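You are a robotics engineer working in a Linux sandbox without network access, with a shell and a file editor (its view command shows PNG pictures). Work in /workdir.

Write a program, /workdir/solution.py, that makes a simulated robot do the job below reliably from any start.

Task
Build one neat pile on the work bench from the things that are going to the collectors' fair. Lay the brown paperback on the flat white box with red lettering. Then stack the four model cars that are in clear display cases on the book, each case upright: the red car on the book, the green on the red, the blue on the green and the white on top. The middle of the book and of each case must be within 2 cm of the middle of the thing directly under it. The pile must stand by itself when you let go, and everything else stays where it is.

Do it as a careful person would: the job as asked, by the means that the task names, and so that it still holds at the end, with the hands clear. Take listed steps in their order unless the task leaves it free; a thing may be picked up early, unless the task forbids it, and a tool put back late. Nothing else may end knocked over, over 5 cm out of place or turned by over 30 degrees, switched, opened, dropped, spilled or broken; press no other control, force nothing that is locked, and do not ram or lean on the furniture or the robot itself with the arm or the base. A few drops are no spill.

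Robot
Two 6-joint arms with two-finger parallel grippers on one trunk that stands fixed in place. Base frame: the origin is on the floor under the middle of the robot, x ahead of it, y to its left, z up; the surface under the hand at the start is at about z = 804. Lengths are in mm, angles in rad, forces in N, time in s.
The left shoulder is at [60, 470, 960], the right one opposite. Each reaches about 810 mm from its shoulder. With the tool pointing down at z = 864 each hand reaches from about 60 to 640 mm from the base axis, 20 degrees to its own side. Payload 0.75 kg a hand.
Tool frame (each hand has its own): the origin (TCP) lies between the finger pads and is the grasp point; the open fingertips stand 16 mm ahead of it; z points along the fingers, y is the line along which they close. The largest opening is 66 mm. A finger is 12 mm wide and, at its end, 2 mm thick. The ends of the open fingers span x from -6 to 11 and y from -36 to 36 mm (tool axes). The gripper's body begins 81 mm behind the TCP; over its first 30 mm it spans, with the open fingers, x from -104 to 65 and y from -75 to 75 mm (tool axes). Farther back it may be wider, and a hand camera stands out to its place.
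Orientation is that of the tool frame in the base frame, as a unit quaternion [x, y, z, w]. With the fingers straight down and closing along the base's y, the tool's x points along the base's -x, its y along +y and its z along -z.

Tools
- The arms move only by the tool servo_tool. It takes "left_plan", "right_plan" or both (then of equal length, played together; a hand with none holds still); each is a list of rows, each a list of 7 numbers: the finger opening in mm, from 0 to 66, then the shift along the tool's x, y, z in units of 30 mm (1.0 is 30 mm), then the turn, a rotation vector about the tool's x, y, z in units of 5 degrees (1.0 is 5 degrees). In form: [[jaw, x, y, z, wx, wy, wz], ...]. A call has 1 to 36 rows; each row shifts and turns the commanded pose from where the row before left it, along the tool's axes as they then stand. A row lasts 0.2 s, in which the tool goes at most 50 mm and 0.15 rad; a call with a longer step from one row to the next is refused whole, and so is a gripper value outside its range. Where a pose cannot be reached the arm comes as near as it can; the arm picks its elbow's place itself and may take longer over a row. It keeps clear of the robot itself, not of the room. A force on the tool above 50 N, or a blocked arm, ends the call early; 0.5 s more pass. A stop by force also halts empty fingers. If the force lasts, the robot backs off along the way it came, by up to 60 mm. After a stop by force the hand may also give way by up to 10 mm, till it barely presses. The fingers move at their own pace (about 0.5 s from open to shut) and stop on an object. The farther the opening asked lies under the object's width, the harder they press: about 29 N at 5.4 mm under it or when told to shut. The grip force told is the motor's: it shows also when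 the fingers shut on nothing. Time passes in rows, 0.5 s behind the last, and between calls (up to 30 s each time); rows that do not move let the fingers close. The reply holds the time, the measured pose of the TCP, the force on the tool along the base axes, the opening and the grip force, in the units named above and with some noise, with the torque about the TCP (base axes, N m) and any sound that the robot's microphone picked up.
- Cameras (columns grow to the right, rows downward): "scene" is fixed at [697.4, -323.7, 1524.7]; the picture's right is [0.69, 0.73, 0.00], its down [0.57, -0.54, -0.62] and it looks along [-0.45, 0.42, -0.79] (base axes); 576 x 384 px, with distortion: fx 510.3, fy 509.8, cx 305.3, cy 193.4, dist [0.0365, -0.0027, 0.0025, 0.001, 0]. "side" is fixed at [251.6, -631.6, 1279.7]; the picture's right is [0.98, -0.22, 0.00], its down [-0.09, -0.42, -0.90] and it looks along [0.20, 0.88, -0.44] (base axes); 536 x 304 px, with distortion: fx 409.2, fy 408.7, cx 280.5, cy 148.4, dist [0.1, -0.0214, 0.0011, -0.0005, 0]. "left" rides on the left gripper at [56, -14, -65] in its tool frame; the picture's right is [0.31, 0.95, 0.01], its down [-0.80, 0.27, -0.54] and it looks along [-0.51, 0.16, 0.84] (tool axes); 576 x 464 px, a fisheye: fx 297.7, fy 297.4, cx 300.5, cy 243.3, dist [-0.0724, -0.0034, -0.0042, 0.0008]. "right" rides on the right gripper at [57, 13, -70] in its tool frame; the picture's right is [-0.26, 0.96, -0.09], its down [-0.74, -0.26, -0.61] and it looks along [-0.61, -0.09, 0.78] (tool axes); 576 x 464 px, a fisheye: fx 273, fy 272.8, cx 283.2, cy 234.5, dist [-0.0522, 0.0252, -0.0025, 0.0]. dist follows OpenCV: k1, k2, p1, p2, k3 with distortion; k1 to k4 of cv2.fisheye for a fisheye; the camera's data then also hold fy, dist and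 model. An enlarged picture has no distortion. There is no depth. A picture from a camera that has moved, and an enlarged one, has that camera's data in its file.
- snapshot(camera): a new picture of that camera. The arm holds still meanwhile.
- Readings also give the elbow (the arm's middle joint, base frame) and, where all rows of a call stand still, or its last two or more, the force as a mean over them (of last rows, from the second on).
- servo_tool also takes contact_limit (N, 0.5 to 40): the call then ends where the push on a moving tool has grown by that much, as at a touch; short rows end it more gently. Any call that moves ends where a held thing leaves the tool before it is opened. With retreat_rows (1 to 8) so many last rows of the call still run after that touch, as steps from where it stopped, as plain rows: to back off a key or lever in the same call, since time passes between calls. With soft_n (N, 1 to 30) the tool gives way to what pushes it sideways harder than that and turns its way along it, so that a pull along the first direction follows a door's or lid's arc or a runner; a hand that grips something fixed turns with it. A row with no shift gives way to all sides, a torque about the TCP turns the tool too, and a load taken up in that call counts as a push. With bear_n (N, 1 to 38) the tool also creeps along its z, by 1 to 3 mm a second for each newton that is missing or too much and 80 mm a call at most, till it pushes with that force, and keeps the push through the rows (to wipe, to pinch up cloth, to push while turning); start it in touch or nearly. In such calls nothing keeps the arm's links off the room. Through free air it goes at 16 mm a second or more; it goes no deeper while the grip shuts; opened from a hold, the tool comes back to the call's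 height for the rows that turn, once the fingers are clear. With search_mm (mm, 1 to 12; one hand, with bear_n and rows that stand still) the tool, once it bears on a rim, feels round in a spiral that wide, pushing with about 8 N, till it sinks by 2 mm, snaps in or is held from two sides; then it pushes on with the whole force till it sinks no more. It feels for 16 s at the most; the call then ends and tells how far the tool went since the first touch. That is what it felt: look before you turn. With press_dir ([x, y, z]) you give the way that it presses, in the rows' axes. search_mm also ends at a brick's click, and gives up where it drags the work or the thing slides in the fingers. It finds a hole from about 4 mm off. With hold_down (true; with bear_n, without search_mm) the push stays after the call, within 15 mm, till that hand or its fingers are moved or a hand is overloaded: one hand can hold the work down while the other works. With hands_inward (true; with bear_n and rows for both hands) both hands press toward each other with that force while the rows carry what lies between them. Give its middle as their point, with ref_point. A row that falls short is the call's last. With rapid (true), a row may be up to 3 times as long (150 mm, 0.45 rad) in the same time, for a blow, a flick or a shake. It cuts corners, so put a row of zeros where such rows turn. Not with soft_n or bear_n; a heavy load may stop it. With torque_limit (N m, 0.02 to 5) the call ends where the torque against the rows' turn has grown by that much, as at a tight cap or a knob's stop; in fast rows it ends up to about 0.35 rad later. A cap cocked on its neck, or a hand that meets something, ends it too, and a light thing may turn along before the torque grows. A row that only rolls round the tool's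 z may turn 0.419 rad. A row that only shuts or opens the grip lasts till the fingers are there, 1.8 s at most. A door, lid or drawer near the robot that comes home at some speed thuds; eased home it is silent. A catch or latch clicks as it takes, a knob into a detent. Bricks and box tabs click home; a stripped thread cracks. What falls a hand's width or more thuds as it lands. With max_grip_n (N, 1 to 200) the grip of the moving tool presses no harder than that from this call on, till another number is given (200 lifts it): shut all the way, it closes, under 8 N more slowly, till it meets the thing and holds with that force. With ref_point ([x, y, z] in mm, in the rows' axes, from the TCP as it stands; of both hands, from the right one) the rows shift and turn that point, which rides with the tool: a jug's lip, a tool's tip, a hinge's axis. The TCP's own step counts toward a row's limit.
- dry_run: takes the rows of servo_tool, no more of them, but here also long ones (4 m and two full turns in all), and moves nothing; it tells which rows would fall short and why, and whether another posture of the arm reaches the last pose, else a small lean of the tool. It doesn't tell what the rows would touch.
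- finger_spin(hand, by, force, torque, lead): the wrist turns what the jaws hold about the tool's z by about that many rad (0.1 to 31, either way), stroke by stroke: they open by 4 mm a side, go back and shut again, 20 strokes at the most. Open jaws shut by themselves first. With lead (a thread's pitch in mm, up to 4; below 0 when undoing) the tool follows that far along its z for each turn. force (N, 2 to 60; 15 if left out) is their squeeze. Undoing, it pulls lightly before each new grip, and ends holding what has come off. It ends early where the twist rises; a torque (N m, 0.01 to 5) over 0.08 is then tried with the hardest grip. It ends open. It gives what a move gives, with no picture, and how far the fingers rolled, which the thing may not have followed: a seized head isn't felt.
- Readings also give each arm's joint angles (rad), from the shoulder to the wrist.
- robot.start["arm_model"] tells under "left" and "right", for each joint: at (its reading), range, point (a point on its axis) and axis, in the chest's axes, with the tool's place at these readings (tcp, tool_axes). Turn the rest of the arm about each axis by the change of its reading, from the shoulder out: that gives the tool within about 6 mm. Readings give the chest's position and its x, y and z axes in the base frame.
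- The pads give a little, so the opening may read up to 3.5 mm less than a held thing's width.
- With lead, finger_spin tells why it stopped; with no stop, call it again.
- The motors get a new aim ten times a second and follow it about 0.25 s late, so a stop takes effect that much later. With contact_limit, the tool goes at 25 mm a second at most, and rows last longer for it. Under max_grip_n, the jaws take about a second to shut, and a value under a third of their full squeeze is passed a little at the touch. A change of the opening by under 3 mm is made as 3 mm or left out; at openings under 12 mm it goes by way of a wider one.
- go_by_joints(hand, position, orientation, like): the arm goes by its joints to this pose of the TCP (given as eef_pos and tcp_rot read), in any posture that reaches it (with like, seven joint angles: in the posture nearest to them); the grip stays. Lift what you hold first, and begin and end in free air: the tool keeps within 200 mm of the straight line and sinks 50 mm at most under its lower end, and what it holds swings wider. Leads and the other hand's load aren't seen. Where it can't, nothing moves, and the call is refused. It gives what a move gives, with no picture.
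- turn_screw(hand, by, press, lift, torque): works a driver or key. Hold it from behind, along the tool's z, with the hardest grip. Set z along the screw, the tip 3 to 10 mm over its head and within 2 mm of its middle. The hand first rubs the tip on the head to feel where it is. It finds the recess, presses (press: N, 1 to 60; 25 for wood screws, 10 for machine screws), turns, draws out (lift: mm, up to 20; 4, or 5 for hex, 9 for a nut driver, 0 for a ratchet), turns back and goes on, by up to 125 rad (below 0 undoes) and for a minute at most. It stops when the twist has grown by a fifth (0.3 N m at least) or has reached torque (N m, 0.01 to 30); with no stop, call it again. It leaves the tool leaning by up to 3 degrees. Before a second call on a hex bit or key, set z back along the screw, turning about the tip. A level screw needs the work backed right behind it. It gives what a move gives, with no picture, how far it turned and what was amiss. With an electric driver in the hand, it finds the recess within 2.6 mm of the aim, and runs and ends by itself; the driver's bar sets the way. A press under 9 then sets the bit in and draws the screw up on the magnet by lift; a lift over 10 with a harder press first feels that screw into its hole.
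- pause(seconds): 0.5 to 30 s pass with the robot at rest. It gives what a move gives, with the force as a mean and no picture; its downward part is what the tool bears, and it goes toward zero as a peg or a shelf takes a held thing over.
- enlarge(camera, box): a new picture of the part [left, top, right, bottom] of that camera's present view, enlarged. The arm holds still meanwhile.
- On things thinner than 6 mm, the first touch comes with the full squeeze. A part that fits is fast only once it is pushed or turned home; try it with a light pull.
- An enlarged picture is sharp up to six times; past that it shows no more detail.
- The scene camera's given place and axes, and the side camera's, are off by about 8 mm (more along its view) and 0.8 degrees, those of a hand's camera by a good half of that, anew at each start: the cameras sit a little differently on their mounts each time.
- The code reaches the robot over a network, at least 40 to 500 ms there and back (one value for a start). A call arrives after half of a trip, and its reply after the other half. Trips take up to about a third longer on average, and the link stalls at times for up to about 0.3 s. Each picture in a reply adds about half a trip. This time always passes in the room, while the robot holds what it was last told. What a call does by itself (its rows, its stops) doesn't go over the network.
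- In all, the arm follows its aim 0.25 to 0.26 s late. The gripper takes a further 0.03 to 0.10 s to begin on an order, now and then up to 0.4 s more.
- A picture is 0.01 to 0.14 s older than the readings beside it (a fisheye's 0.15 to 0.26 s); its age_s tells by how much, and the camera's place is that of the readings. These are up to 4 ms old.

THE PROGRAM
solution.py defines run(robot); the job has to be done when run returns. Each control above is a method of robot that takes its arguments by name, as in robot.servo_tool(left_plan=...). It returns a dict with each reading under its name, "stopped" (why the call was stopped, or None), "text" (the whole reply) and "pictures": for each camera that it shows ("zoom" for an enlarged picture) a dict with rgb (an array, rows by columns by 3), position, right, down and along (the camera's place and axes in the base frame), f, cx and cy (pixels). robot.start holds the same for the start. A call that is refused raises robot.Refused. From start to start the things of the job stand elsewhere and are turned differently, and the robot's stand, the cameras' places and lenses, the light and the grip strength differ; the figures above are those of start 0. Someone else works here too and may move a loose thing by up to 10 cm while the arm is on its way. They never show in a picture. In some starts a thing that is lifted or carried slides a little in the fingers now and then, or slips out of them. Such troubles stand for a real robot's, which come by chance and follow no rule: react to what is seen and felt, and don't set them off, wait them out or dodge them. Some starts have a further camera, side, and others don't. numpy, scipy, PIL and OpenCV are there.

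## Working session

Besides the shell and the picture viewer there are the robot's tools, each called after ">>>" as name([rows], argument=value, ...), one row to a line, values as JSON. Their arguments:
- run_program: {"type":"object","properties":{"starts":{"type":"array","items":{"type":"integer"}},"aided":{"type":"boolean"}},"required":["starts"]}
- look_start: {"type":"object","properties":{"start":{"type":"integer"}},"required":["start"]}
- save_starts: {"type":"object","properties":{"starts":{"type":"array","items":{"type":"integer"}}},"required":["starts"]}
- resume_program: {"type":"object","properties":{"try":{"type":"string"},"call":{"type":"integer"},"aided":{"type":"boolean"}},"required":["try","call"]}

Start 0 reads:
t: 0.0
left_eef_pos: [305.8, 179.0, 1064.6]
left_tcp_rot: [0.001, 1.0, 0.006, -0.004]
left_wrist_force: [0.0, -0.1, -0.7]
left_wrist_torque: [0.03, -0.02, 0.01]
left_gripper_width: 66.0
left_finger_force: 0.1
left_joint angles: [0.869, 0.082, 0.0, 1.452, 0.0, 1.621, 0.867]
left_elbow: [114.1, 405.9, 1254.1]
right_eef_pos: [343.3, -86.8, 1006.7]
right_tcp_rot: [0.0, 1.0, -0.006, -0.004]
right_wrist_force: [0.1, 0.1, -1.5]
right_wrist_torque: [-0.01, -0.02, 0.01]
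right_gripper_width: 66.0
right_finger_force: 0.1
right_joint angles: [0.934, 0.431, 0.0, 1.143, 0.002, 1.583, 0.934]
right_elbow: [167.2, -326.0, 1207.9]
chest position: [-0.1, -0.0, 960.1]
chest axes: [[1.0, -0.0004, 0.0], [0.0004, 1.0, 0.0], [0.0, 0.0, 1.0]]
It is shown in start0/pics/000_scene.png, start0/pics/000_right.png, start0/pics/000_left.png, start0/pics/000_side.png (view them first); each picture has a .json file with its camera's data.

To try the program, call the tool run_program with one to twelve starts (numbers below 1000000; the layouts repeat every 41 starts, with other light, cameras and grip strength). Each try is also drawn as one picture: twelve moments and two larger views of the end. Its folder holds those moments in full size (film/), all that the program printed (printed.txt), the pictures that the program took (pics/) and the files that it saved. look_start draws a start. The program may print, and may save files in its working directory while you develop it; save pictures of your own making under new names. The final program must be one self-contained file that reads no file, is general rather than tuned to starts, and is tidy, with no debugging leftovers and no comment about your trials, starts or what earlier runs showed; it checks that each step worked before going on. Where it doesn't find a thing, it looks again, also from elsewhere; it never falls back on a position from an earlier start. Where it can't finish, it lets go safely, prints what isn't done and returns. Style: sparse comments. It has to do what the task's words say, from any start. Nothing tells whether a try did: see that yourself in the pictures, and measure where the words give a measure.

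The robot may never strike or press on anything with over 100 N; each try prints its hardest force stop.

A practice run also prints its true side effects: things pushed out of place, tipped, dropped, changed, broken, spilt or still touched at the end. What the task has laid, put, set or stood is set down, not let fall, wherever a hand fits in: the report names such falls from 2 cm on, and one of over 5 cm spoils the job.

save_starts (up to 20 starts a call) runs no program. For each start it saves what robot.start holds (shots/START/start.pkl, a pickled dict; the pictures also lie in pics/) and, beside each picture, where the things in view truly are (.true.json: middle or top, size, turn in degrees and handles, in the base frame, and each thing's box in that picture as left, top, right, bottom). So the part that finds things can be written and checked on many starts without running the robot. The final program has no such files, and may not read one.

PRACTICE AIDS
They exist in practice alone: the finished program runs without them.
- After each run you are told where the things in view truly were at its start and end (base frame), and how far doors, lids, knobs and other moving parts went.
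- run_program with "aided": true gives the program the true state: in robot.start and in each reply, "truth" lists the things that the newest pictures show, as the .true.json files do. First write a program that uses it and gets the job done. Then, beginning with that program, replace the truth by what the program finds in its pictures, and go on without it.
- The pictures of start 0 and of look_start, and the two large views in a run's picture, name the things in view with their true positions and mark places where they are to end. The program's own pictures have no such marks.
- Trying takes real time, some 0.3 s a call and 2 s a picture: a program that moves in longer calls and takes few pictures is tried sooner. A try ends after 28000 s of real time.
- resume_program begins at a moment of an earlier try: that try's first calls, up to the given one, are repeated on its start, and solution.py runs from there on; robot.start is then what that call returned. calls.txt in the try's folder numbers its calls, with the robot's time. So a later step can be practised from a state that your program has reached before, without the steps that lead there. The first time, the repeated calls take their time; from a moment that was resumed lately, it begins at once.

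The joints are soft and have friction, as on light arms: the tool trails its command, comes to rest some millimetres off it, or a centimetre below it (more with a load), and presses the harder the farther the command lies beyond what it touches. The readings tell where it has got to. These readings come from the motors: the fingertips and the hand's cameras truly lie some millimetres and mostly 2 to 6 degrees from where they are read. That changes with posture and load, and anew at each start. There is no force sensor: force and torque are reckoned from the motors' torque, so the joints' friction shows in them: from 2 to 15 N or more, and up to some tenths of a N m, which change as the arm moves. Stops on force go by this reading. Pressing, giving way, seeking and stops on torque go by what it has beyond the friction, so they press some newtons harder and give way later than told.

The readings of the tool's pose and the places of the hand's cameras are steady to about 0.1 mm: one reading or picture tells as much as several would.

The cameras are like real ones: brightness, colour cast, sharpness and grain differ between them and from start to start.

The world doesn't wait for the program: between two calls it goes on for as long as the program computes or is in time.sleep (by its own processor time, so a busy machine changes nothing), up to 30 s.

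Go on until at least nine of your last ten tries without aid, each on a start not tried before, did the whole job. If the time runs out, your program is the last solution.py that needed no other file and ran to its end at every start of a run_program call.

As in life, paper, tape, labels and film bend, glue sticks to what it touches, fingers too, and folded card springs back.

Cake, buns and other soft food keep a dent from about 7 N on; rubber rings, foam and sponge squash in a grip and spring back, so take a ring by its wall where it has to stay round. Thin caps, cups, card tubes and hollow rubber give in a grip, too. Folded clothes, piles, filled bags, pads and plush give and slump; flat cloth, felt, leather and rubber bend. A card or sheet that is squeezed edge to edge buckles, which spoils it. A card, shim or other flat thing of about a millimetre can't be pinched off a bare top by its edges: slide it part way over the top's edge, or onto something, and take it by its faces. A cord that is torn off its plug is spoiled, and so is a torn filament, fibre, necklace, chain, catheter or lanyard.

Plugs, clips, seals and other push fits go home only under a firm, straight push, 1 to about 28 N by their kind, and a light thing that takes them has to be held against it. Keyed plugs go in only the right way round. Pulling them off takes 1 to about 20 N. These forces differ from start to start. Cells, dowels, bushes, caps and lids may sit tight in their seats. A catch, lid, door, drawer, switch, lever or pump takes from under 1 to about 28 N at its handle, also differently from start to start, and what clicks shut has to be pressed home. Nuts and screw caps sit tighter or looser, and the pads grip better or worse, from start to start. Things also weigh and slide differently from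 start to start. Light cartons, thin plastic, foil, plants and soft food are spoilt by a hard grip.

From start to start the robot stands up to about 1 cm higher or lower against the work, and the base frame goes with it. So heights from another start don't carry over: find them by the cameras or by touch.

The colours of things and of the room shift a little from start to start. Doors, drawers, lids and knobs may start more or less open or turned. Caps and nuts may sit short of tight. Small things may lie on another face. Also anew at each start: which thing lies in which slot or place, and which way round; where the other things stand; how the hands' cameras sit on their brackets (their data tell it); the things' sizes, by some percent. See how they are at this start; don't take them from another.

```bash
cd /workdir; ls -laR . | head -50; cat start0/pics/*.json; nproc; free -g; python3 -c "import cv2, scipy, numpy; print(cv2.__version__, scipy.__version__, numpy.__version__)"; pip list 2>/dev/null
```

```text
.:
total 16
drwxr-xr-x  4 agent agent 4096 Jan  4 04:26 .
drwxr-xr-x 22 root  root  4096 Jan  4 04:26 ..
drwxr-xr-x  2 agent agent 4096 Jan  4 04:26 pics
drwxr-xr-x  3 agent agent 4096 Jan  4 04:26 start0

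./pics:
total 8
drwxr-xr-x 2 agent agent 4096 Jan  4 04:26 .
drwxr-xr-x 4 agent agent 4096 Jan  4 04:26 ..

./start0:
total 12
drwxr-xr-x 3 agent agent 4096 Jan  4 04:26 .
drwxr-xr-x 4 agent agent 4096 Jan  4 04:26 ..
drwxr-xr-x 2 agent agent 4096 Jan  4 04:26 pics

./start0/pics:
total 1488
drwxr-xr-x 2 agent agent   4096 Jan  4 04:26 .
drwxr-xr-x 3 agent agent   4096 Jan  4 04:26 ..
-rw-r--r-- 1 agent agent    272 Jan  1  1970 000_left.json
-rw-r--r-- 1 agent agent 437719 Jan  1  1970 000_left.png
-rw-r--r-- 1 agent agent    270 Jan  1  1970 000_right.json
-rw-r--r-- 1 agent agent 424930 Jan  1  1970 000_right.png
-rw-r--r-- 1 agent agent    272 Jan  1  1970 000_scene.json
-rw-r--r-- 1 agent agent 342540 Jan  1  1970 000_scene.png
-rw-r--r-- 1 agent agent    271 Jan  1  1970 000_side.json
-rw-r--r-- 1 agent agent 288941 Jan  1  1970 000_side.png
{"position": [250.1, 162.8, 1130.1], "right": [-0.3098, 0.9508, 0.0027], "down": [0.8044, 0.2605, 0.534], "along": [0.507, 0.1676, -0.8455], "f": 297.7, "cx": 300.5, "cy": 243.3, "fy": 297.4, "dist": [-0.0724, -0.0034, -0.0042, 0.0008], "model": "fisheye", "age_s": 0.237}{"position": [286.0, -73.4, 1077.4], "right": [0.2642, 0.9612, 0.0792], "down": [0.7497, -0.2563, 0.6102], "along": [0.6067, -0.1018, -0.7883], "f": 273.0, "cx": 283.2, "cy": 234.5, "fy": 272.8, "dist": [-0.0522, 0.0252, -0.0025, 0.0], "model": "fisheye", "age_s": 0.19}{"position": [697.4, -323.7, 1524.7], "right": [0.687, 0.7266, 0.0], "down": [0.5719, -0.5407, -0.6169], "along": [-0.4482, 0.4238, -0.7871], "f": 510.3, "cx": 305.3, "cy": 193.4, "fy": 509.8, "dist": [0.0365, -0.0027, 0.0025, 0.001, 0], "model": "radial", "age_s": 0.068}{"position": [251.6, -631.6, 1279.7], "right": [0.976, -0.2176, 0.0], "down": [-0.0947, -0.425, -0.9002], "along": [0.1959, 0.8787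, -0.4354], "f": 409.2, "cx": 280.5, "cy": 148.4, "fy": 408.7, "dist": [0.1, -0.0214, 0.0011, -0.0005, 0], "model": "radial", "age_s": 0.109}2
               total        used        free      shared  buff/cache   available
Mem:               3           0           3           0           0           3
Swap:              0           0           0
4.12.0 1.16.1 2.3.5
```

View /workdir/start0/pics/000_scene.png

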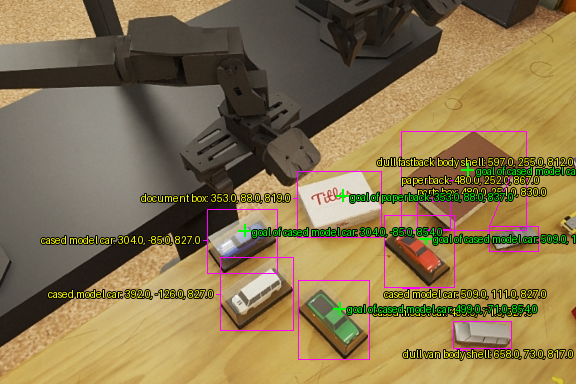

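View /workdir/start0/pics/000_right.png

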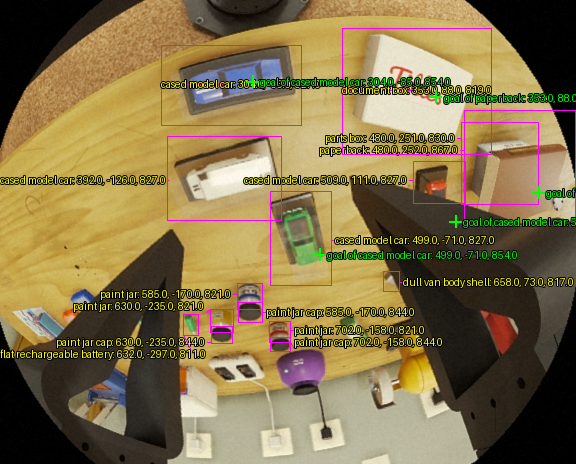

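View /workdir/start0/pics/000_left.png

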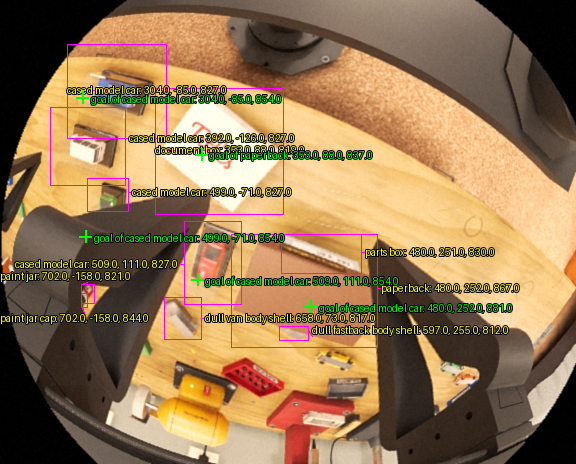

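View /workdir/start0/pics/000_side.png

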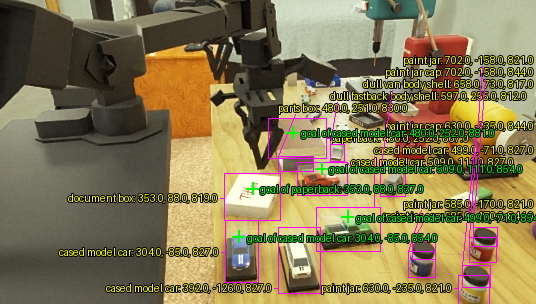

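>>> save_starts(starts=[0,1,2,3,4,5,6,7,8,9,10,11,12,13,14,15,16,17,18,19])

```text
shots/0: start.pkl, pics/000_scene.true.json, pics/000_right.true.json, pics/000_left.true.json, pics/000_side.true.json
shots/1: start.pkl, pics/000_scene.true.json, pics/000_right.true.json, pics/000_left.true.json, pics/000_side.true.json
shots/2: start.pkl, pics/000_scene.true.json, pics/000_right.true.json, pics/000_left.true.json, pics/000_side.true.json
shots/3: start.pkl, pics/000_scene.true.json, pics/000_right.true.json, pics/000_left.true.json, pics/000_side.true.json
shots/4: start.pkl, pics/000_scene.true.json, pics/000_right.true.json, pics/000_left.true.json, pics/000_side.true.json
shots/5: start.pkl, pics/000_scene.true.json, pics/000_right.true.json, pics/000_left.true.json, pics/000_side.true.json
shots/6: start.pkl, pics/000_scene.true.json, pics/000_right.true.json, pics/000_left.true.json, pics/000_side.true.json
shots/7: start.pkl, pics/000_scene.true.json, pics/000_right.true.json, pics/000_left.true.json, pics/000_side.true.json
shots/8: start.pkl, pics/000_scene.true.json, pics/000_right.true.json, pics/000_left.true.json, pics/000_side.true.json
shots/9: start.pkl, pics/000_scene.true.json, pics/000_right.true.json, pics/000_left.true.json, pics/000_side.true.json
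shots/10: start.pkl, pics/000_scene.true.json, pics/000_right.true.json, pics/000_left.true.json, pics/000_side.true.json
shots/11: start.pkl, pics/000_scene.true.json, pics/000_right.true.json, pics/000_left.true.json, pics/000_side.true.json
shots/12: start.pkl, pics/000_scene.true.json, pics/000_right.true.json, pics/000_left.true.json, pics/000_side.true.json
shots/13: start.pkl, pics/000_scene.true.json, pics/000_right.true.json, pics/000_left.true.json, pics/000_side.true.json
shots/14: start.pkl, pics/000_scene.true.json, pics/000_right.true.json, pics/000_left.true.json, pics/000_side.true.json
shots/15: start.pkl, pics/000_scene.true.json, pics/000_right.true.json, pics/000_left.true.json, pics/000_side.true.json
shots/16: start.pkl, pics/000_scene.true.json, pics/000_right.true.json, pics/000_left.true.json, pics/000_side.true.json
shots/17: start.pkl, pics/000_scene.true.json, pics/000_right.true.json, pics/000_left.true.json, pics/000_side.true.json
shots/18: start.pkl, pics/000_scene.true.json, pics/000_right.true.json, pics/000_left.true.json, pics/000_side.true.json
shots/19: start.pkl, pics/000_scene.true.json, pics/000_right.true.json, pics/000_left.true.json, pics/000_side.true.json
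```

```bash
cd /workdir; ls -R shots/0; cat shots/0/pics/000_scene.true.json; echo; python3 -c "
import pickle
d=pickle.load(open('shots/0/start.pkl','rb'))
for k,v in d.items():
    if k=='pictures':
        for c,p in v.items(): print(c,{a:(b.shape if hasattr(b,'shape') and a=='rgb' else b) for a,b in p.items()})
    else: print(k,':',v)
"
```

```text
shots/0:
pics
start.pkl

shots/0/pics:
000_left.json
000_left.png
000_left.true.json
000_right.json
000_right.png
000_right.true.json
000_scene.json
000_scene.png
000_scene.true.json
000_side.json
000_side.png
000_side.true.json
{"time_s": 0.0, "things": [{"name": "paperback", "centre": [480.0, 252.0, 867.0], "size": [22.0, 112.0, 178.0], "yaw": -93.0, "tilt": 90, "foot_top_z": [856.0, 878.0], "box": [401, 131, 526, 230]}, {"name": "document box", "centre": [353.0, 88.0, 819.0], "size": [120.0, 90.0, 30.0], "yaw": 67.0, "tilt": 0, "foot_top_z": [804.0, 834.0], "box": [297, 171, 381, 237]}, {"name": "cased model car", "centre": [509.0, 111.0, 827.0], "size": [102.0, 50.0, 47.0], "yaw": -4.0, "tilt": 0, "foot_top_z": [804.0, 851.0], "box": [384, 215, 454, 287]}, {"name": "cased model car", "centre": [499.0, -71.0, 827.0], "size": [102.0, 50.0, 47.0], "yaw": -1.0, "tilt": 0, "foot_top_z": [804.0, 851.0], "box": [298, 280, 369, 359]}, {"name": "cased model car", "centre": [304.0, -85.0, 827.0], "size": [102.0, 50.0, 47.0], "yaw": -97.0, "tilt": 0, "foot_top_z": [804.0, 851.0], "box": [207, 209, 277, 273]}, {"name": "cased model car", "centre": [392.0, -126.0, 827.0], "size": [102.0, 50.0, 47.0], "yaw": -94.0, "tilt": 0, "foot_top_z": [804.0, 851.0], "box": [220, 257, 293, 330]}, {"name": "parts box", "centre": [480.0, 251.0, 830.0], "size": [113.0, 74.0, 52.0], "yaw": -93.0, "tilt": 0, "foot_top_z": [804.0, 856.0], "box": [417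, 201, 450, 229]}, {"name": "paint jar cap", "centre": [585.0, -170.0, 844.0], "size": [33.0, 33.0, 12.0], "yaw": -108.0, "tilt": 0, "foot_top_z": [838.0, 850.0]}, {"name": "paint jar", "centre": [585.0, -170.0, 821.0], "size": [35.0, 35.0, 34.0], "yaw": -108.0, "tilt": 0, "foot_top_z": [804.0, 838.0]}, {"name": "paint jar cap", "centre": [630.0, -235.0, 844.0], "size": [33.0, 33.0, 12.0], "yaw": -63.0, "tilt": 0, "foot_top_z": [838.0, 850.0]}, {"name": "paint jar", "centre": [630.0, -235.0, 821.0], "size": [35.0, 35.0, 34.0], "yaw": -63.0, "tilt": 0, "foot_top_z": [804.0, 838.0]}, {"name": "dull fastback body shell", "centre": [597.0, 255.0, 812.0], "size": [75.0, 29.0, 17.0], "yaw": -118.0, "tilt": 0, "foot_top_z": [804.0, 821.0], "box": [489, 226, 538, 251]}, {"name": "dull van body shell", "centre": [658.0, 73.0, 817.0], "size": [73.0, 30.0, 28.0], "yaw": -137.0, "tilt": 0, "foot_top_z": [804.0, 831.0], "box": [453, 321, 511, 348]}, {"name": "paint jar cap", "centre": [702.0, -158.0, 844.0], "size": [33.0, 33.0, 12.0], "yaw": -101.0, "tilt": 0, "foot_top_z": [838.0, 850.0]}, {"name": "flat rechargeable battery", "centre": [632.0, -297.0, 811.0], "size": [50.0, 14.0, 14.0], "yaw": -18.0, "tilt": 0, "foot_top_z": [804.0, 818.0]}, {"name": "paint jar", "centre": [702.0, -158.0, 821.0], "size": [35.0, 35.0, 34.0], "yaw": -101.0, "tilt": 0, "foot_top_z": [804.0, 838.0]}]}
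stopped : None
text : t: 0.0
left_eef_pos: [305.8, 179.0, 1064.6]
left_tcp_rot: [0.001, 1.0, 0.006, -0.004]
left_wrist_force: [0.0, -0.1, -0.7]
left_wrist_torque: [0.03, -0.02, 0.01]
left_gripper_width: 66.0
left_finger_force: 0.1
left_joint angles: [0.869, 0.082, 0.0, 1.452, 0.0, 1.621, 0.867]
left_elbow: [114.1, 405.9, 1254.1]
right_eef_pos: [343.3, -86.8, 1006.7]
right_tcp_rot: [0.0, 1.0, -0.006, -0.004]
right_wrist_force: [0.1, 0.1, -1.5]
right_wrist_torque: [-0.01, -0.02, 0.01]
right_gripper_width: 66.0
right_finger_force: 0.1
right_joint angles: [0.934, 0.431, 0.0, 1.143, 0.002, 1.583, 0.934]
right_elbow: [167.2, -326.0, 1207.9]
chest position: [-0.1, -0.0, 960.1]
chest axes: [[1.0, -0.0004, 0.0], [0.0004, 1.0, 0.0], [0.0, 0.0, 1.0]]
t : 0.0
left_eef_pos : [305.8, 179.0, 1064.6]
left_tcp_rot : [0.001, 1.0, 0.006, -0.004]
left_wrist_force : [0.0, -0.1, -0.7]
left_wrist_torque : [0.03, -0.02, 0.01]
left_gripper_width : 66.0
left_finger_force : 0.1
left_joint angles : [0.869, 0.082, 0.0, 1.452, 0.0, 1.621, 0.867]
left_elbow : [114.1, 405.9, 1254.1]
right_eef_pos : [343.3, -86.8, 1006.7]
right_tcp_rot : [0.0, 1.0, -0.006, -0.004]
right_wrist_force : [0.1, 0.1, -1.5]
right_wrist_torque : [-0.01, -0.02, 0.01]
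right_gripper_width : 66.0
right_finger_force : 0.1
right_joint angles : [0.934, 0.431, 0.0, 1.143, 0.002, 1.583, 0.934]
right_elbow : [167.2, -326.0, 1207.9]
chest position : [-0.1, -0.0, 960.1]
chest axes : [[1.0, -0.0004, 0.0], [0.0004, 1.0, 0.0], [0.0, 0.0, 1.0]]
scene {'position': array([ 697.4, -323.7, 1524.7]), 'right': array([0.687 , 0.7266, 0.    ]), 'down': array([ 0.5719, -0.5407, -0.6169]), 'along': array([-0.4482,  0.4238, -0.7871]), 'f': 510.3, 'cx': 305.3, 'cy': 193.4, 'fy': 509.8, 'dist': array([ 0.0365, -0.0027,  0.0025,  0.001 ,  0.    ]), 'model': 'radial', 'age_s': 0.068, 'rgb': (384, 576, 3)}
right {'position': array([ 286. ,  -73.4, 1077.4]), 'right': array([0.2642, 0.9612, 0.0792]), 'down': array([ 0.7497, -0.2563,  0.6102]), 'along': array([ 0.6067, -0.1018, -0.7883]), 'f': 273.0, 'cx': 283.2, 'cy': 234.5, 'fy': 272.8, 'dist': array([-0.0522,  0.0252, -0.0025,  0.    ]), 'model': 'fisheye', 'age_s': 0.19, 'rgb': (464, 576, 3)}
left {'position': array([ 250.1,  162.8, 1130.1]), 'right': array([-0.3098,  0.9508,  0.0027]), 'down': array([0.8044, 0.2605, 0.534 ]), 'along': array([ 0.507 ,  0.1676, -0.8455]), 'f': 297.7, 'cx': 300.5, 'cy': 243.3, 'fy': 297.4, 'dist': array([-0.0724, -0.0034, -0.0042,  0.0008]), 'model': 'fisheye', 'age_s': 0.237, 'rgb': (464, 576, 3)}
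side {'position': array([ 251.6, -631.6, 1279.7]), 'right': array([ 0.976 , -0.2176,  0.    ]), 'down': array([-0.0947, -0.425 , -0.9002]), 'along': array([ 0.1959,  0.8787, -0.4354]), 'f': 409.2, 'cx': 280.5, 'cy': 148.4, 'fy': 408.7, 'dist': array([ 0.1   , -0.0214,  0.0011, -0.0005,  0.    ]), 'model': 'radial', 'age_s': 0.109, 'rgb': (304, 536, 3)}
arm_model : {'left': {'at': [0.86952, 0.08255, 0.0, 1.45299, -0.00035, 1.62124, 0.86813], 'range': [[-3.05433, 3.05433], [-1.81514, 1.22173], [0.0, 0.0], [0.03491, 3.10669], [-3.05433, 3.05433], [-1.8326, 2.19911], [-3.05433, 3.05433]], 'point': [[60.0, 470.0, -48.1], [60.0, 470.0, 0.0], [60.0, 470.0, 0.0], [114.3, 405.7, 294.1], [243.2, 253.0, 301.1], [307.7, 176.7, 304.6], [306.7, 177.9, 199.9]], 'axis': [[0.0, 0.0, -1.0], [0.7641, 0.6452, 0.0], [0.0, 0.0, 0.0], [0.7641, 0.6452, 0.0], [-0.6448, 0.7636, -0.0352], [0.764, 0.6452, 0.0004], [0.0095, -0.0119, 0.9999]], 'slides': [False, False, False, False, False, False, False], 'tcp': [305.9, 179.0, 104.9], 'tool_axes': [[-1.0, 0.0006, 0.0087], [0.0007, 0.9999, 0.0119], [-0.0087, 0.0119, -0.9999]]}, 'right': {'at': [0.93393, 0.43179, 0.0, 1.14232, 0.00122, 1.58319, 0.93305], 'range': [[-3.05433, 3.05433], [-1.81514, 1.22173], [0.0, 0.0], [0.03491, 3.10669], [-3.05433, 3.05433], [-1.8326, 2.19911], [-3.05433, 3.05433]], 'point': [[60.0, -470.0, -48.0], [60.0, -470.0, 0.0], [60.0, -470.0, 0.0], [166.8, -325.6, 247.5], [285.7, -164.8, 246.9], [345.2, -84.4, 246.5], [344.1, -85.6, 141.8]], 'axis': [[0.0, 0.0, 1.0], [-0.804, 0.5946, 0.0], [0.0, 0.0, 0.0], [-0.804, 0.5946, 0.0], [0.5946, 0.804, -0.0034], [-0.804, 0.5946, 0.0012], [-0.0103, -0.0119, -0.9999]], 'slides': [False, False, False, False, False, False, False], 'tcp': [343.2, -86.8, 46.8], 'tool_axes': [[-1.0, -0.0001, 0.0095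], [-0.0002, 0.9999, -0.0119], [-0.0095, -0.0119, -0.9999]]}}
```

>>> save_starts(starts=[20,21,22,23,24,25,26,27,28,29])

```text
shots/20: start.pkl, pics/000_scene.true.json, pics/000_right.true.json, pics/000_left.true.json, pics/000_side.true.json
shots/21: start.pkl, pics/000_scene.true.json, pics/000_right.true.json, pics/000_left.true.json, pics/000_side.true.json
shots/22: start.pkl, pics/000_scene.true.json, pics/000_right.true.json, pics/000_left.true.json, pics/000_side.true.json
shots/23: start.pkl, pics/000_scene.true.json, pics/000_right.true.json, pics/000_left.true.json, pics/000_side.true.json
shots/24: start.pkl, pics/000_scene.true.json, pics/000_right.true.json, pics/000_left.true.json, pics/000_side.true.json
shots/25: start.pkl, pics/000_scene.true.json, pics/000_right.true.json, pics/000_left.true.json, pics/000_side.true.json
shots/26: start.pkl, pics/000_scene.true.json, pics/000_right.true.json, pics/000_left.true.json, pics/000_side.true.json
shots/27: start.pkl, pics/000_scene.true.json, pics/000_right.true.json, pics/000_left.true.json, pics/000_side.true.json
shots/28: start.pkl, pics/000_scene.true.json, pics/000_right.true.json, pics/000_left.true.json, pics/000_side.true.json
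shots/29: start.pkl, pics/000_scene.true.json, pics/000_right.true.json, pics/000_left.true.json, pics/000_side.true.json
```

```bash
cd /workdir; mkdir -p dev view; cat > dev/sheet.py <<'E'
import pickle,sys,cv2,numpy as np
def load(s): return pickle.load(open(f'/workdir/shots/{s}/start.pkl','rb'))
if __name__=='__main__':
    cam=sys.argv[1]; ss=[int(a) for a in sys.argv[3:]]
    ims=[]
    for s in ss:
        p=load(s)['pictures'].get(cam)
        im=np.zeros((464 if cam in('left','right') else 400,600,3),np.uint8)
        if p is not None:
            r=p['rgb'][:im.shape[0],:600]; im[:r.shape[0],:r.shape[1]]=r[...,::-1]
        cv2.putText(im,str(s),(5,25),0,0.8,(0,255,255),2)
        ims.append(im)
    while len(ims)%3: ims.append(ims[0]*0)
    cv2.imwrite(sys.argv[2],np.vstack([np.hstack(ims[i:i+3]) for i in range(0,len(ims),3)]))
E
python3 dev/sheet.py scene view/a.png 0 1 2 3 4 5 6 7 8; python3 dev/sheet.py scene view/b.png 9 10 11 12 13 14 15 16 17
python3 - <<'E'
import json,glob,pickle
for s in range(20):
    T={}
    for f in glob.glob(f'shots/{s}/pics/*.true.json'):
        for t in json.load(open(f))['things']:
            T[(t['name'],tuple(t['centre']))]=t
    d=pickle.load(open(f'shots/{s}/start.pkl','rb'))
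    print('==',s,d['left_eef_pos'],d['right_eef_pos'],{c:(p['rgb'].shape[:2],p['position'].round().tolist(),round(p['f'])) for c,p in d['pictures'].items() if c in('scene','side')})
    for k,t in sorted(T.items()):
        if any(n in k[0] for n in('paperback','box','cased')): print('  ',t['name'],t['centre'],t['size'],t['yaw'],t['tilt'],t['foot_top_z'])
E
```

```text
== 0 [305.8, 179.0, 1064.6] [343.3, -86.8, 1006.7] {'scene': ((384, 576), [697.0, -324.0, 1525.0], 510), 'side': ((304, 536), [252.0, -632.0, 1280.0], 409)}
   cased model car [304.0, -85.0, 827.0] [102.0, 50.0, 47.0] -97.0 0 [804.0, 851.0]
   cased model car [392.0, -126.0, 827.0] [102.0, 50.0, 47.0] -94.0 0 [804.0, 851.0]
   cased model car [499.0, -71.0, 827.0] [102.0, 50.0, 47.0] -1.0 0 [804.0, 851.0]
   cased model car [509.0, 111.0, 827.0] [102.0, 50.0, 47.0] -4.0 0 [804.0, 851.0]
   document box [353.0, 88.0, 819.0] [120.0, 90.0, 30.0] 67.0 0 [804.0, 834.0]
   paperback [480.0, 252.0, 867.0] [22.0, 112.0, 178.0] -93.0 90 [856.0, 878.0]
   parts box [480.0, 251.0, 830.0] [113.0, 74.0, 52.0] -93.0 0 [804.0, 856.0]
== 1 [356.7, 681.4, 1049.4] [339.9, -244.8, 1043.7] {'scene': ((384, 576), [602.0, -627.0, 1540.0], 462), 'side': ((304, 536), [-48.0, 992.0, 1237.0], 409)}
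   cased model car [380.0, -314.0, 822.0] [102.0, 50.0, 47.0] -110.0 0 [799.0, 846.0]
   cased model car [425.0, -171.0, 822.0] [102.0, 50.0, 47.0] -102.0 0 [799.0, 846.0]
   cased model car [494.0, -9.0, 822.0] [102.0, 50.0, 47.0] 10.0 0 [799.0, 846.0]
   cased model car [564.0, -76.0, 822.0] [102.0, 50.0, 47.0] -3.0 0 [799.0, 846.0]
   document box [332.0, 105.0, 814.0] [120.0, 90.0, 30.0] 22.0 0 [799.0, 829.0]
   paperback [481.0, 132.0, 845.0] [22.0, 112.0, 178.0] 85.0 113 [799.0, 890.0]
== 2 [305.9, 179.6, 1076.9] [348.9, -59.0, 1021.1] {'scene': ((384, 576), [710.0, -416.0, 1348.0], 534), 'side': ((304, 536), [585.0, 756.0, 1238.0], 409)}
   cased model car [291.0, -47.0, 816.0] [102.0, 50.0, 47.0] -94.0 0 [793.0, 840.0]
   cased model car [381.0, -23.0, 816.0] [102.0, 50.0, 47.0] -87.0 0 [793.0, 840.0]
   cased model car [457.0, 114.0, 816.0] [102.0, 50.0, 47.0] 16.0 0 [793.0, 840.0]
   cased model car [479.0, -11.0, 816.0] [102.0, 50.0, 47.0] -6.0 0 [793.0, 840.0]
   document box [280.0, 167.0, 808.0] [120.0, 90.0, 30.0] -120.0 0 [793.0, 823.0]
   paperback [397.0, 215.0, 851.0] [22.0, 112.0, 178.0] 71.0 90 [840.0, 862.0]
   parts box [401.0, 325.0, 816.0] [118.0, 66.0, 47.0] -89.0 0 [793.0, 840.0]
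== 3 [310.0, 171.1, 1080.9] [277.5, -83.5, 1061.7] {'scene': ((384, 576), [786.0, 345.0, 1663.0], 460), 'side': ((304, 536), [565.0, -724.0, 1238.0], 368)}
   cased model car [348.0, -100.0, 827.0] [102.0, 50.0, 47.0] -86.0 0 [804.0, 851.0]
   cased model car [456.0, -249.0, 827.0] [102.0, 50.0, 47.0] -84.0 0 [804.0, 851.0]
   cased model car [483.0, -92.0, 827.0] [102.0, 50.0, 47.0] 5.0 0 [804.0, 851.0]
   cased model car [524.0, 198.0, 827.0] [102.0, 50.0, 47.0] -7.0 0 [804.0, 851.0]
   document box [376.0, 171.0, 819.0] [120.0, 90.0, 30.0] -105.0 0 [804.0, 834.0]
   paperback [472.0, 329.0, 868.0] [22.0, 112.0, 178.0] -94.0 90 [857.0, 879.0]
   parts box [472.0, 328.0, 830.0] [111.0, 69.0, 53.0] -94.0 0 [804.0, 857.0]
== 4 [330.1, 129.4, 1004.4] [310.6, -170.0, 1058.8] {'scene': ((384, 576), [868.0, -355.0, 1483.0], 462), 'side': ((304, 536), [124.0, -795.0, 1092.0], 409)}
   cased model car [311.0, -278.0, 820.0] [102.0, 50.0, 47.0] -106.0 0 [796.0, 843.0]
   cased model car [392.0, 140.0, 820.0] [102.0, 50.0, 47.0] -15.0 0 [796.0, 843.0]
   cased model car [431.0, -257.0, 820.0] [102.0, 50.0, 47.0] -71.0 0 [796.0, 843.0]
   cased model car [530.0, -67.0, 820.0] [102.0, 50.0, 47.0] 13.0 0 [796.0, 843.0]
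   document box [307.0, 31.0, 811.0] [120.0, 90.0, 30.0] 84.0 0 [796.0, 826.0]
   paperback [321.0, 237.0, 835.0] [22.0, 112.0, 178.0] -92.0 71 [796.0, 874.0]
   parts box [438.0, 294.0, 823.0] [109.0, 66.0, 54.0] -89.0 0 [796.0, 850.0]
== 5 [338.8, 705.3, 1056.8] [266.6, -114.6, 1068.6] {'scene': ((384, 576), [826.0, 837.0, 1602.0], 539), 'side': ((304, 536), [295.0, -710.0, 1174.0], 418)}
   cased model car [317.0, -175.0, 832.0] [102.0, 50.0, 47.0] -89.0 0 [808.0, 855.0]
   cased model car [500.0, -53.0, 832.0] [102.0, 50.0, 47.0] -17.0 0 [808.0, 855.0]
   cased model car [529.0, -166.0, 832.0] [102.0, 50.0, 47.0] -115.0 0 [808.0, 855.0]
   cased model car [607.0, 50.0, 832.0] [102.0, 50.0, 47.0] -12.0 0 [808.0, 855.0]
   document box [362.0, 4.0, 823.0] [120.0, 90.0, 30.0] -76.0 0 [808.0, 838.0]
   paperback [567.0, 146.0, 871.0] [22.0, 112.0, 178.0] 173.0 90 [855.0, 886.0]
== 6 [307.1, 177.6, 1093.3] [340.0, -97.0, 1006.8] {'scene': ((384, 576), [690.0, 420.0, 1553.0], 452), 'side': ((304, 536), [198.0, -1048.0, 1323.0], 405)}
   cased model car [283.0, -70.0, 828.0] [102.0, 50.0, 47.0] -87.0 0 [804.0, 851.0]
   cased model car [402.0, -208.0, 828.0] [102.0, 50.0, 47.0] -95.0 0 [804.0, 851.0]
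   cased model car [464.0, -86.0, 828.0] [102.0, 50.0, 47.0] -14.0 0 [804.0, 851.0]
   cased model car [514.0, 177.0, 828.0] [102.0, 50.0, 47.0] -11.0 0 [804.0, 851.0]
   document box [300.0, 104.0, 819.0] [120.0, 90.0, 30.0] 5.0 0 [804.0, 834.0]
   paperback [446.0, 257.0, 866.0] [22.0, 112.0, 178.0] 142.0 90 [855.0, 877.0]
   parts box [427.0, 303.0, 830.0] [118.0, 65.0, 51.0] -87.0 0 [804.0, 855.0]
== 7 [345.3, 236.8, 1079.6] [284.3, -59.8, 1068.3] {'scene': ((384, 576), [886.0, 25.0, 1626.0], 440), 'side': ((304, 536), [759.0, -624.0, 1318.0], 413)}
   cased model car [325.0, -199.0, 826.0] [102.0, 50.0, 47.0] -84.0 0 [803.0, 850.0]
   cased model car [408.0, -199.0, 826.0] [102.0, 50.0, 47.0] -79.0 0 [803.0, 850.0]
   cased model car [542.0, 181.0, 826.0] [102.0, 50.0, 47.0] 9.0 0 [803.0, 850.0]
   cased model car [592.0, 59.0, 826.0] [102.0, 50.0, 47.0] 17.0 0 [803.0, 850.0]
   document box [356.0, 183.0, 818.0] [120.0, 90.0, 30.0] 74.0 0 [803.0, 833.0]
   paperback [464.0, 217.0, 863.0] [22.0, 112.0, 178.0] 91.0 92 [849.0, 876.0]
   parts box [461.0, 306.0, 828.0] [104.0, 67.0, 50.0] -88.0 0 [803.0, 853.0]
== 8 [327.3, 136.3, 1008.3] [321.3, -149.3, 1008.7] {'scene': ((384, 576), [824.0, -270.0, 1597.0], 426), 'side': ((304, 536), [198.0, 707.0, 1237.0], 413)}
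   cased model car [331.0, -131.0, 826.0] [102.0, 50.0, 47.0] -84.0 0 [803.0, 850.0]
   cased model car [464.0, 15.0, 826.0] [102.0, 50.0, 47.0] -5.0 0 [803.0, 850.0]
   cased model car [524.0, -257.0, 826.0] [102.0, 50.0, 47.0] -77.0 0 [803.0, 850.0]
   cased model car [587.0, 7.0, 826.0] [102.0, 50.0, 47.0] -11.0 0 [803.0, 850.0]
   document box [312.0, 100.0, 818.0] [120.0, 90.0, 30.0] -37.0 0 [803.0, 833.0]
   paperback [456.0, 143.0, 851.0] [22.0, 112.0, 178.0] 88.0 116 [803.0, 899.0]
   parts box [459.0, 234.0, 830.0] [107.0, 74.0, 54.0] -92.0 0 [803.0, 857.0]
== 9 [344.0, 330.9, 1115.8] [289.8, -11.6, 1062.5] {'scene': ((384, 576), [747.0, 519.0, 1558.0], 490), 'side': ((304, 536), [823.0, -518.0, 1122.0], 416)}
   cased model car [325.0, -30.0, 824.0] [102.0, 50.0, 47.0] -95.0 0 [800.0, 847.0]
   cased model car [455.0, 127.0, 824.0] [102.0, 50.0, 47.0] 23.0 0 [800.0, 847.0]
   cased model car [470.0, 234.0, 824.0] [102.0, 50.0, 47.0] -3.0 0 [800.0, 847.0]
   cased model car [498.0, -128.0, 824.0] [102.0, 50.0, 47.0] -85.0 0 [800.0, 847.0]
   document box [314.0, 252.0, 815.0] [120.0, 90.0, 30.0] -83.0 0 [800.0, 830.0]
   paperback [414.0, 345.0, 864.0] [22.0, 112.0, 178.0] -86.0 90 [853.0, 875.0]
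   parts box [414.0, 344.0, 827.0] [116.0, 70.0, 53.0] -86.0 0 [800.0, 853.0]
== 10 [326.3, 138.7, 995.9] [335.4, -113.9, 1024.4] {'scene': ((384, 576), [745.0, 502.0, 1497.0], 517), 'side': ((304, 536), [631.0, -711.0, 1266.0], 379)}
   cased model car [407.0, -153.0, 820.0] [102.0, 50.0, 47.0] -88.0 0 [796.0, 843.0]
   cased model car [506.0, -107.0, 820.0] [102.0, 50.0, 47.0] -10.0 0 [796.0, 843.0]
   cased model car [541.0, 130.0, 820.0] [102.0, 50.0, 47.0] 0.0 0 [796.0, 843.0]
   cased model car [571.0, -209.0, 820.0] [102.0, 50.0, 47.0] -89.0 0 [796.0, 843.0]
   document box [361.0, 115.0, 811.0] [120.0, 90.0, 30.0] 141.0 0 [796.0, 826.0]
   paperback [444.0, 204.0, 855.0] [22.0, 112.0, 178.0] 94.0 90 [843.0, 867.0]
   parts box [435.0, 293.0, 820.0] [108.0, 72.0, 48.0] -84.0 0 [796.0, 844.0]
== 11 [311.3, 169.0, 1051.5] [329.4, -130.0, 1047.5] {'scene': ((384, 576), [612.0, -574.0, 1413.0], 487), 'side': ((304, 536), [207.0, 780.0, 1227.0], 413)}
   cased model car [395.0, -196.0, 824.0] [102.0, 50.0, 47.0] -89.0 0 [801.0, 848.0]
   cased model car [501.0, -7.0, 824.0] [102.0, 50.0, 47.0] 7.0 0 [801.0, 848.0]
   cased model car [540.0, 95.0, 824.0] [102.0, 50.0, 47.0] -7.0 0 [801.0, 848.0]
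   cased model car [562.0, -92.0, 824.0] [102.0, 50.0, 47.0] -80.0 0 [801.0, 848.0]
   document box [339.0, 72.0, 816.0] [120.0, 90.0, 30.0] 128.0 0 [801.0, 831.0]
   paperback [453.0, 253.0, 846.0] [22.0, 112.0, 178.0] 93.0 113 [801.0, 890.0]
   parts box [449.0, 344.0, 826.0] [104.0, 74.0, 49.0] -87.0 0 [801.0, 850.0]
== 12 [334.6, 117.2, 1036.3] [263.2, -121.7, 1094.3] {'scene': ((384, 576), [853.0, -194.0, 1638.0], 529), 'side': ((304, 536), [73.0, -749.0, 1132.0], 401)}
   cased model car [351.0, -249.0, 833.0] [102.0, 50.0, 47.0] -96.0 0 [809.0, 856.0]
   cased model car [484.0, -181.0, 833.0] [102.0, 50.0, 47.0] -96.0 0 [809.0, 856.0]
   cased model car [510.0, -47.0, 833.0] [102.0, 50.0, 47.0] -20.0 0 [809.0, 856.0]
   cased model car [557.0, 107.0, 833.0] [102.0, 50.0, 47.0] -15.0 0 [809.0, 856.0]
   document box [353.0, 157.0, 824.0] [120.0, 90.0, 30.0] -123.0 0 [809.0, 839.0]
   paperback [490.0, 256.0, 872.0] [22.0, 112.0, 178.0] -95.0 90 [861.0, 883.0]
   parts box [490.0, 255.0, 835.0] [115.0, 72.0, 52.0] -95.0 0 [809.0, 861.0]
== 13 [324.7, 142.9, 1063.7] [267.6, -113.1, 1080.1] {'scene': ((384, 576), [721.0, -540.0, 1571.0], 384), 'side': ((304, 536), [149.0, -825.0, 1221.0], 409)}
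   cased model car [419.0, -276.0, 815.0] [102.0, 50.0, 47.0] -84.0 0 [792.0, 839.0]
   cased model car [477.0, -31.0, 815.0] [102.0, 50.0, 47.0] 5.0 0 [792.0, 839.0]
   cased model car [518.0, 139.0, 815.0] [102.0, 50.0, 47.0] 21.0 0 [792.0, 839.0]
   cased model car [594.0, -283.0, 815.0] [102.0, 50.0, 47.0] -90.0 0 [792.0, 839.0]
   document box [373.0, 108.0, 807.0] [120.0, 90.0, 30.0] -29.0 0 [792.0, 822.0]
   paperback [445.0, 233.0, 855.0] [22.0, 112.0, 178.0] 97.0 93 [839.0, 871.0]
   parts box [435.0, 322.0, 819.0] [104.0, 72.0, 54.0] -83.0 0 [792.0, 846.0]
== 14 [263.6, 123.0, 1074.3] [274.9, -93.0, 1072.9] {'scene': ((384, 576), [611.0, -583.0, 1414.0], 500), 'side': ((304, 536), [17.0, -664.0, 1193.0], 413)}
   cased model car [326.0, -184.0, 822.0] [102.0, 50.0, 47.0] -81.0 0 [798.0, 845.0]
   cased model car [452.0, -85.0, 822.0] [102.0, 50.0, 47.0] -94.0 0 [798.0, 845.0]
   cased model car [489.0, 130.0, 822.0] [102.0, 50.0, 47.0] 14.0 0 [798.0, 845.0]
   cased model car [577.0, -43.0, 822.0] [102.0, 50.0, 47.0] 13.0 0 [798.0, 845.0]
   document box [365.0, -50.0, 813.0] [120.0, 90.0, 30.0] 83.0 0 [798.0, 828.0]
   paperback [456.0, 303.0, 863.0] [22.0, 112.0, 178.0] -86.0 90 [852.0, 874.0]
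   parts box [456.0, 302.0, 825.0] [114.0, 74.0, 53.0] -86.0 0 [798.0, 852.0]
== 15 [346.7, 695.1, 1043.2] [377.1, -180.9, 1002.0] {'scene': ((384, 576), [892.0, -399.0, 1547.0], 413), 'side': ((304, 536), [412.0, -723.0, 1274.0], 388)}
   cased model car [322.0, -236.0, 827.0] [102.0, 50.0, 47.0] -87.0 0 [803.0, 850.0]
   cased model car [512.0, -65.0, 827.0] [102.0, 50.0, 47.0] 12.0 0 [803.0, 850.0]
   cased model car [560.0, 65.0, 827.0] [102.0, 50.0, 47.0] -14.0 0 [803.0, 850.0]
   cased model car [584.0, -152.0, 827.0] [102.0, 50.0, 47.0] -77.0 0 [803.0, 850.0]
   document box [352.0, 41.0, 818.0] [120.0, 90.0, 30.0] 81.0 0 [803.0, 833.0]
   paperback [488.0, 97.0, 861.0] [22.0, 112.0, 178.0] 11.0 90 [850.0, 872.0]
== 16 [345.9, 75.3, 1002.3] [260.9, -127.7, 1092.5] {'scene': ((384, 576), [771.0, 312.0, 1524.0], 480), 'side': ((304, 536), [408.0, -875.0, 1232.0], 367)}
   cased model car [329.0, -391.0, 826.0] [102.0, 50.0, 47.0] -104.0 0 [802.0, 849.0]
   cased model car [394.0, -193.0, 826.0] [102.0, 50.0, 47.0] -89.0 0 [802.0, 849.0]
   cased model car [456.0, 55.0, 826.0] [102.0, 50.0, 47.0] -10.0 0 [802.0, 849.0]
   cased model car [458.0, -1.0, 826.0] [102.0, 50.0, 47.0] -3.0 0 [802.0, 849.0]
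   document box [307.0, -52.0, 817.0] [120.0, 90.0, 30.0] 48.0 0 [802.0, 832.0]
   paperback [317.0, 160.0, 813.0] [22.0, 112.0, 178.0] 168.0 90 [802.0, 824.0]
   parts box [432.0, 239.0, 827.0] [104.0, 66.0, 49.0] -91.0 0 [802.0, 851.0]
== 17 [355.0, 680.2, 986.5] [375.8, -183.3, 999.3] {'scene': ((384, 576), [960.0, -880.0, 1642.0], 513), 'side': ((304, 536), [782.0, 1027.0, 1258.0], 405)}
   cased model car [336.0, -177.0, 818.0] [102.0, 50.0, 47.0] -81.0 0 [794.0, 841.0]
   cased model car [494.0, -219.0, 818.0] [102.0, 50.0, 47.0] -13.0 0 [794.0, 841.0]
   cased model car [507.0, -328.0, 818.0] [102.0, 50.0, 47.0] -103.0 0 [794.0, 841.0]
   cased model car [548.0, 79.0, 818.0] [102.0, 50.0, 47.0] 17.0 0 [794.0, 841.0]
   document box [396.0, 57.0, 809.0] [120.0, 90.0, 30.0] -62.0 0 [794.0, 824.0]
   paperback [484.0, 157.0, 855.0] [22.0, 112.0, 178.0] 90.0 92 [841.0, 869.0]
== 18 [322.2, 267.3, 1084.2] [288.9, -31.2, 1063.3] {'scene': ((384, 576), [738.0, -665.0, 1817.0], 534), 'side': ((304, 536), [863.0, -566.0, 1173.0], 409)}
   cased model car [369.0, -119.0, 816.0] [102.0, 50.0, 47.0] -86.0 0 [793.0, 840.0]
   cased model car [474.0, -25.0, 816.0] [102.0, 50.0, 47.0] -69.0 0 [793.0, 840.0]
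   cased model car [517.0, 207.0, 816.0] [102.0, 50.0, 47.0] 18.0 0 [793.0, 840.0]
   cased model car [637.0, 104.0, 816.0] [102.0, 50.0, 47.0] 18.0 0 [793.0, 840.0]
   document box [342.0, 54.0, 808.0] [120.0, 90.0, 30.0] 129.0 0 [793.0, 823.0]
   paperback [454.0, 313.0, 856.0] [22.0, 112.0, 178.0] -85.0 90 [845.0, 867.0]
   parts box [454.0, 312.0, 819.0] [111.0, 71.0, 52.0] -85.0 0 [793.0, 845.0]
== 19 [329.9, 129.0, 1011.5] [338.3, -103.2, 1011.6] {'scene': ((384, 576), [719.0, 633.0, 1472.0], 439), 'side': ((304, 536), [626.0, -714.0, 1108.0], 401)}
   cased model car [295.0, -190.0, 832.0] [102.0, 50.0, 47.0] -104.0 0 [809.0, 856.0]
   cased model car [475.0, -182.0, 832.0] [102.0, 50.0, 47.0] -81.0 0 [809.0, 856.0]
   cased model car [523.0, 6.0, 832.0] [102.0, 50.0, 47.0] -13.0 0 [809.0, 856.0]
   cased model car [543.0, 117.0, 832.0] [102.0, 50.0, 47.0] 12.0 0 [809.0, 856.0]
   document box [349.0, 5.0, 824.0] [120.0, 90.0, 30.0] 36.0 0 [809.0, 839.0]
   paperback [478.0, 279.0, 871.0] [22.0, 112.0, 178.0] -93.0 90 [860.0, 882.0]
   parts box [478.0, 278.0, 834.0] [110.0, 72.0, 52.0] -93.0 0 [809.0, 860.0]
```

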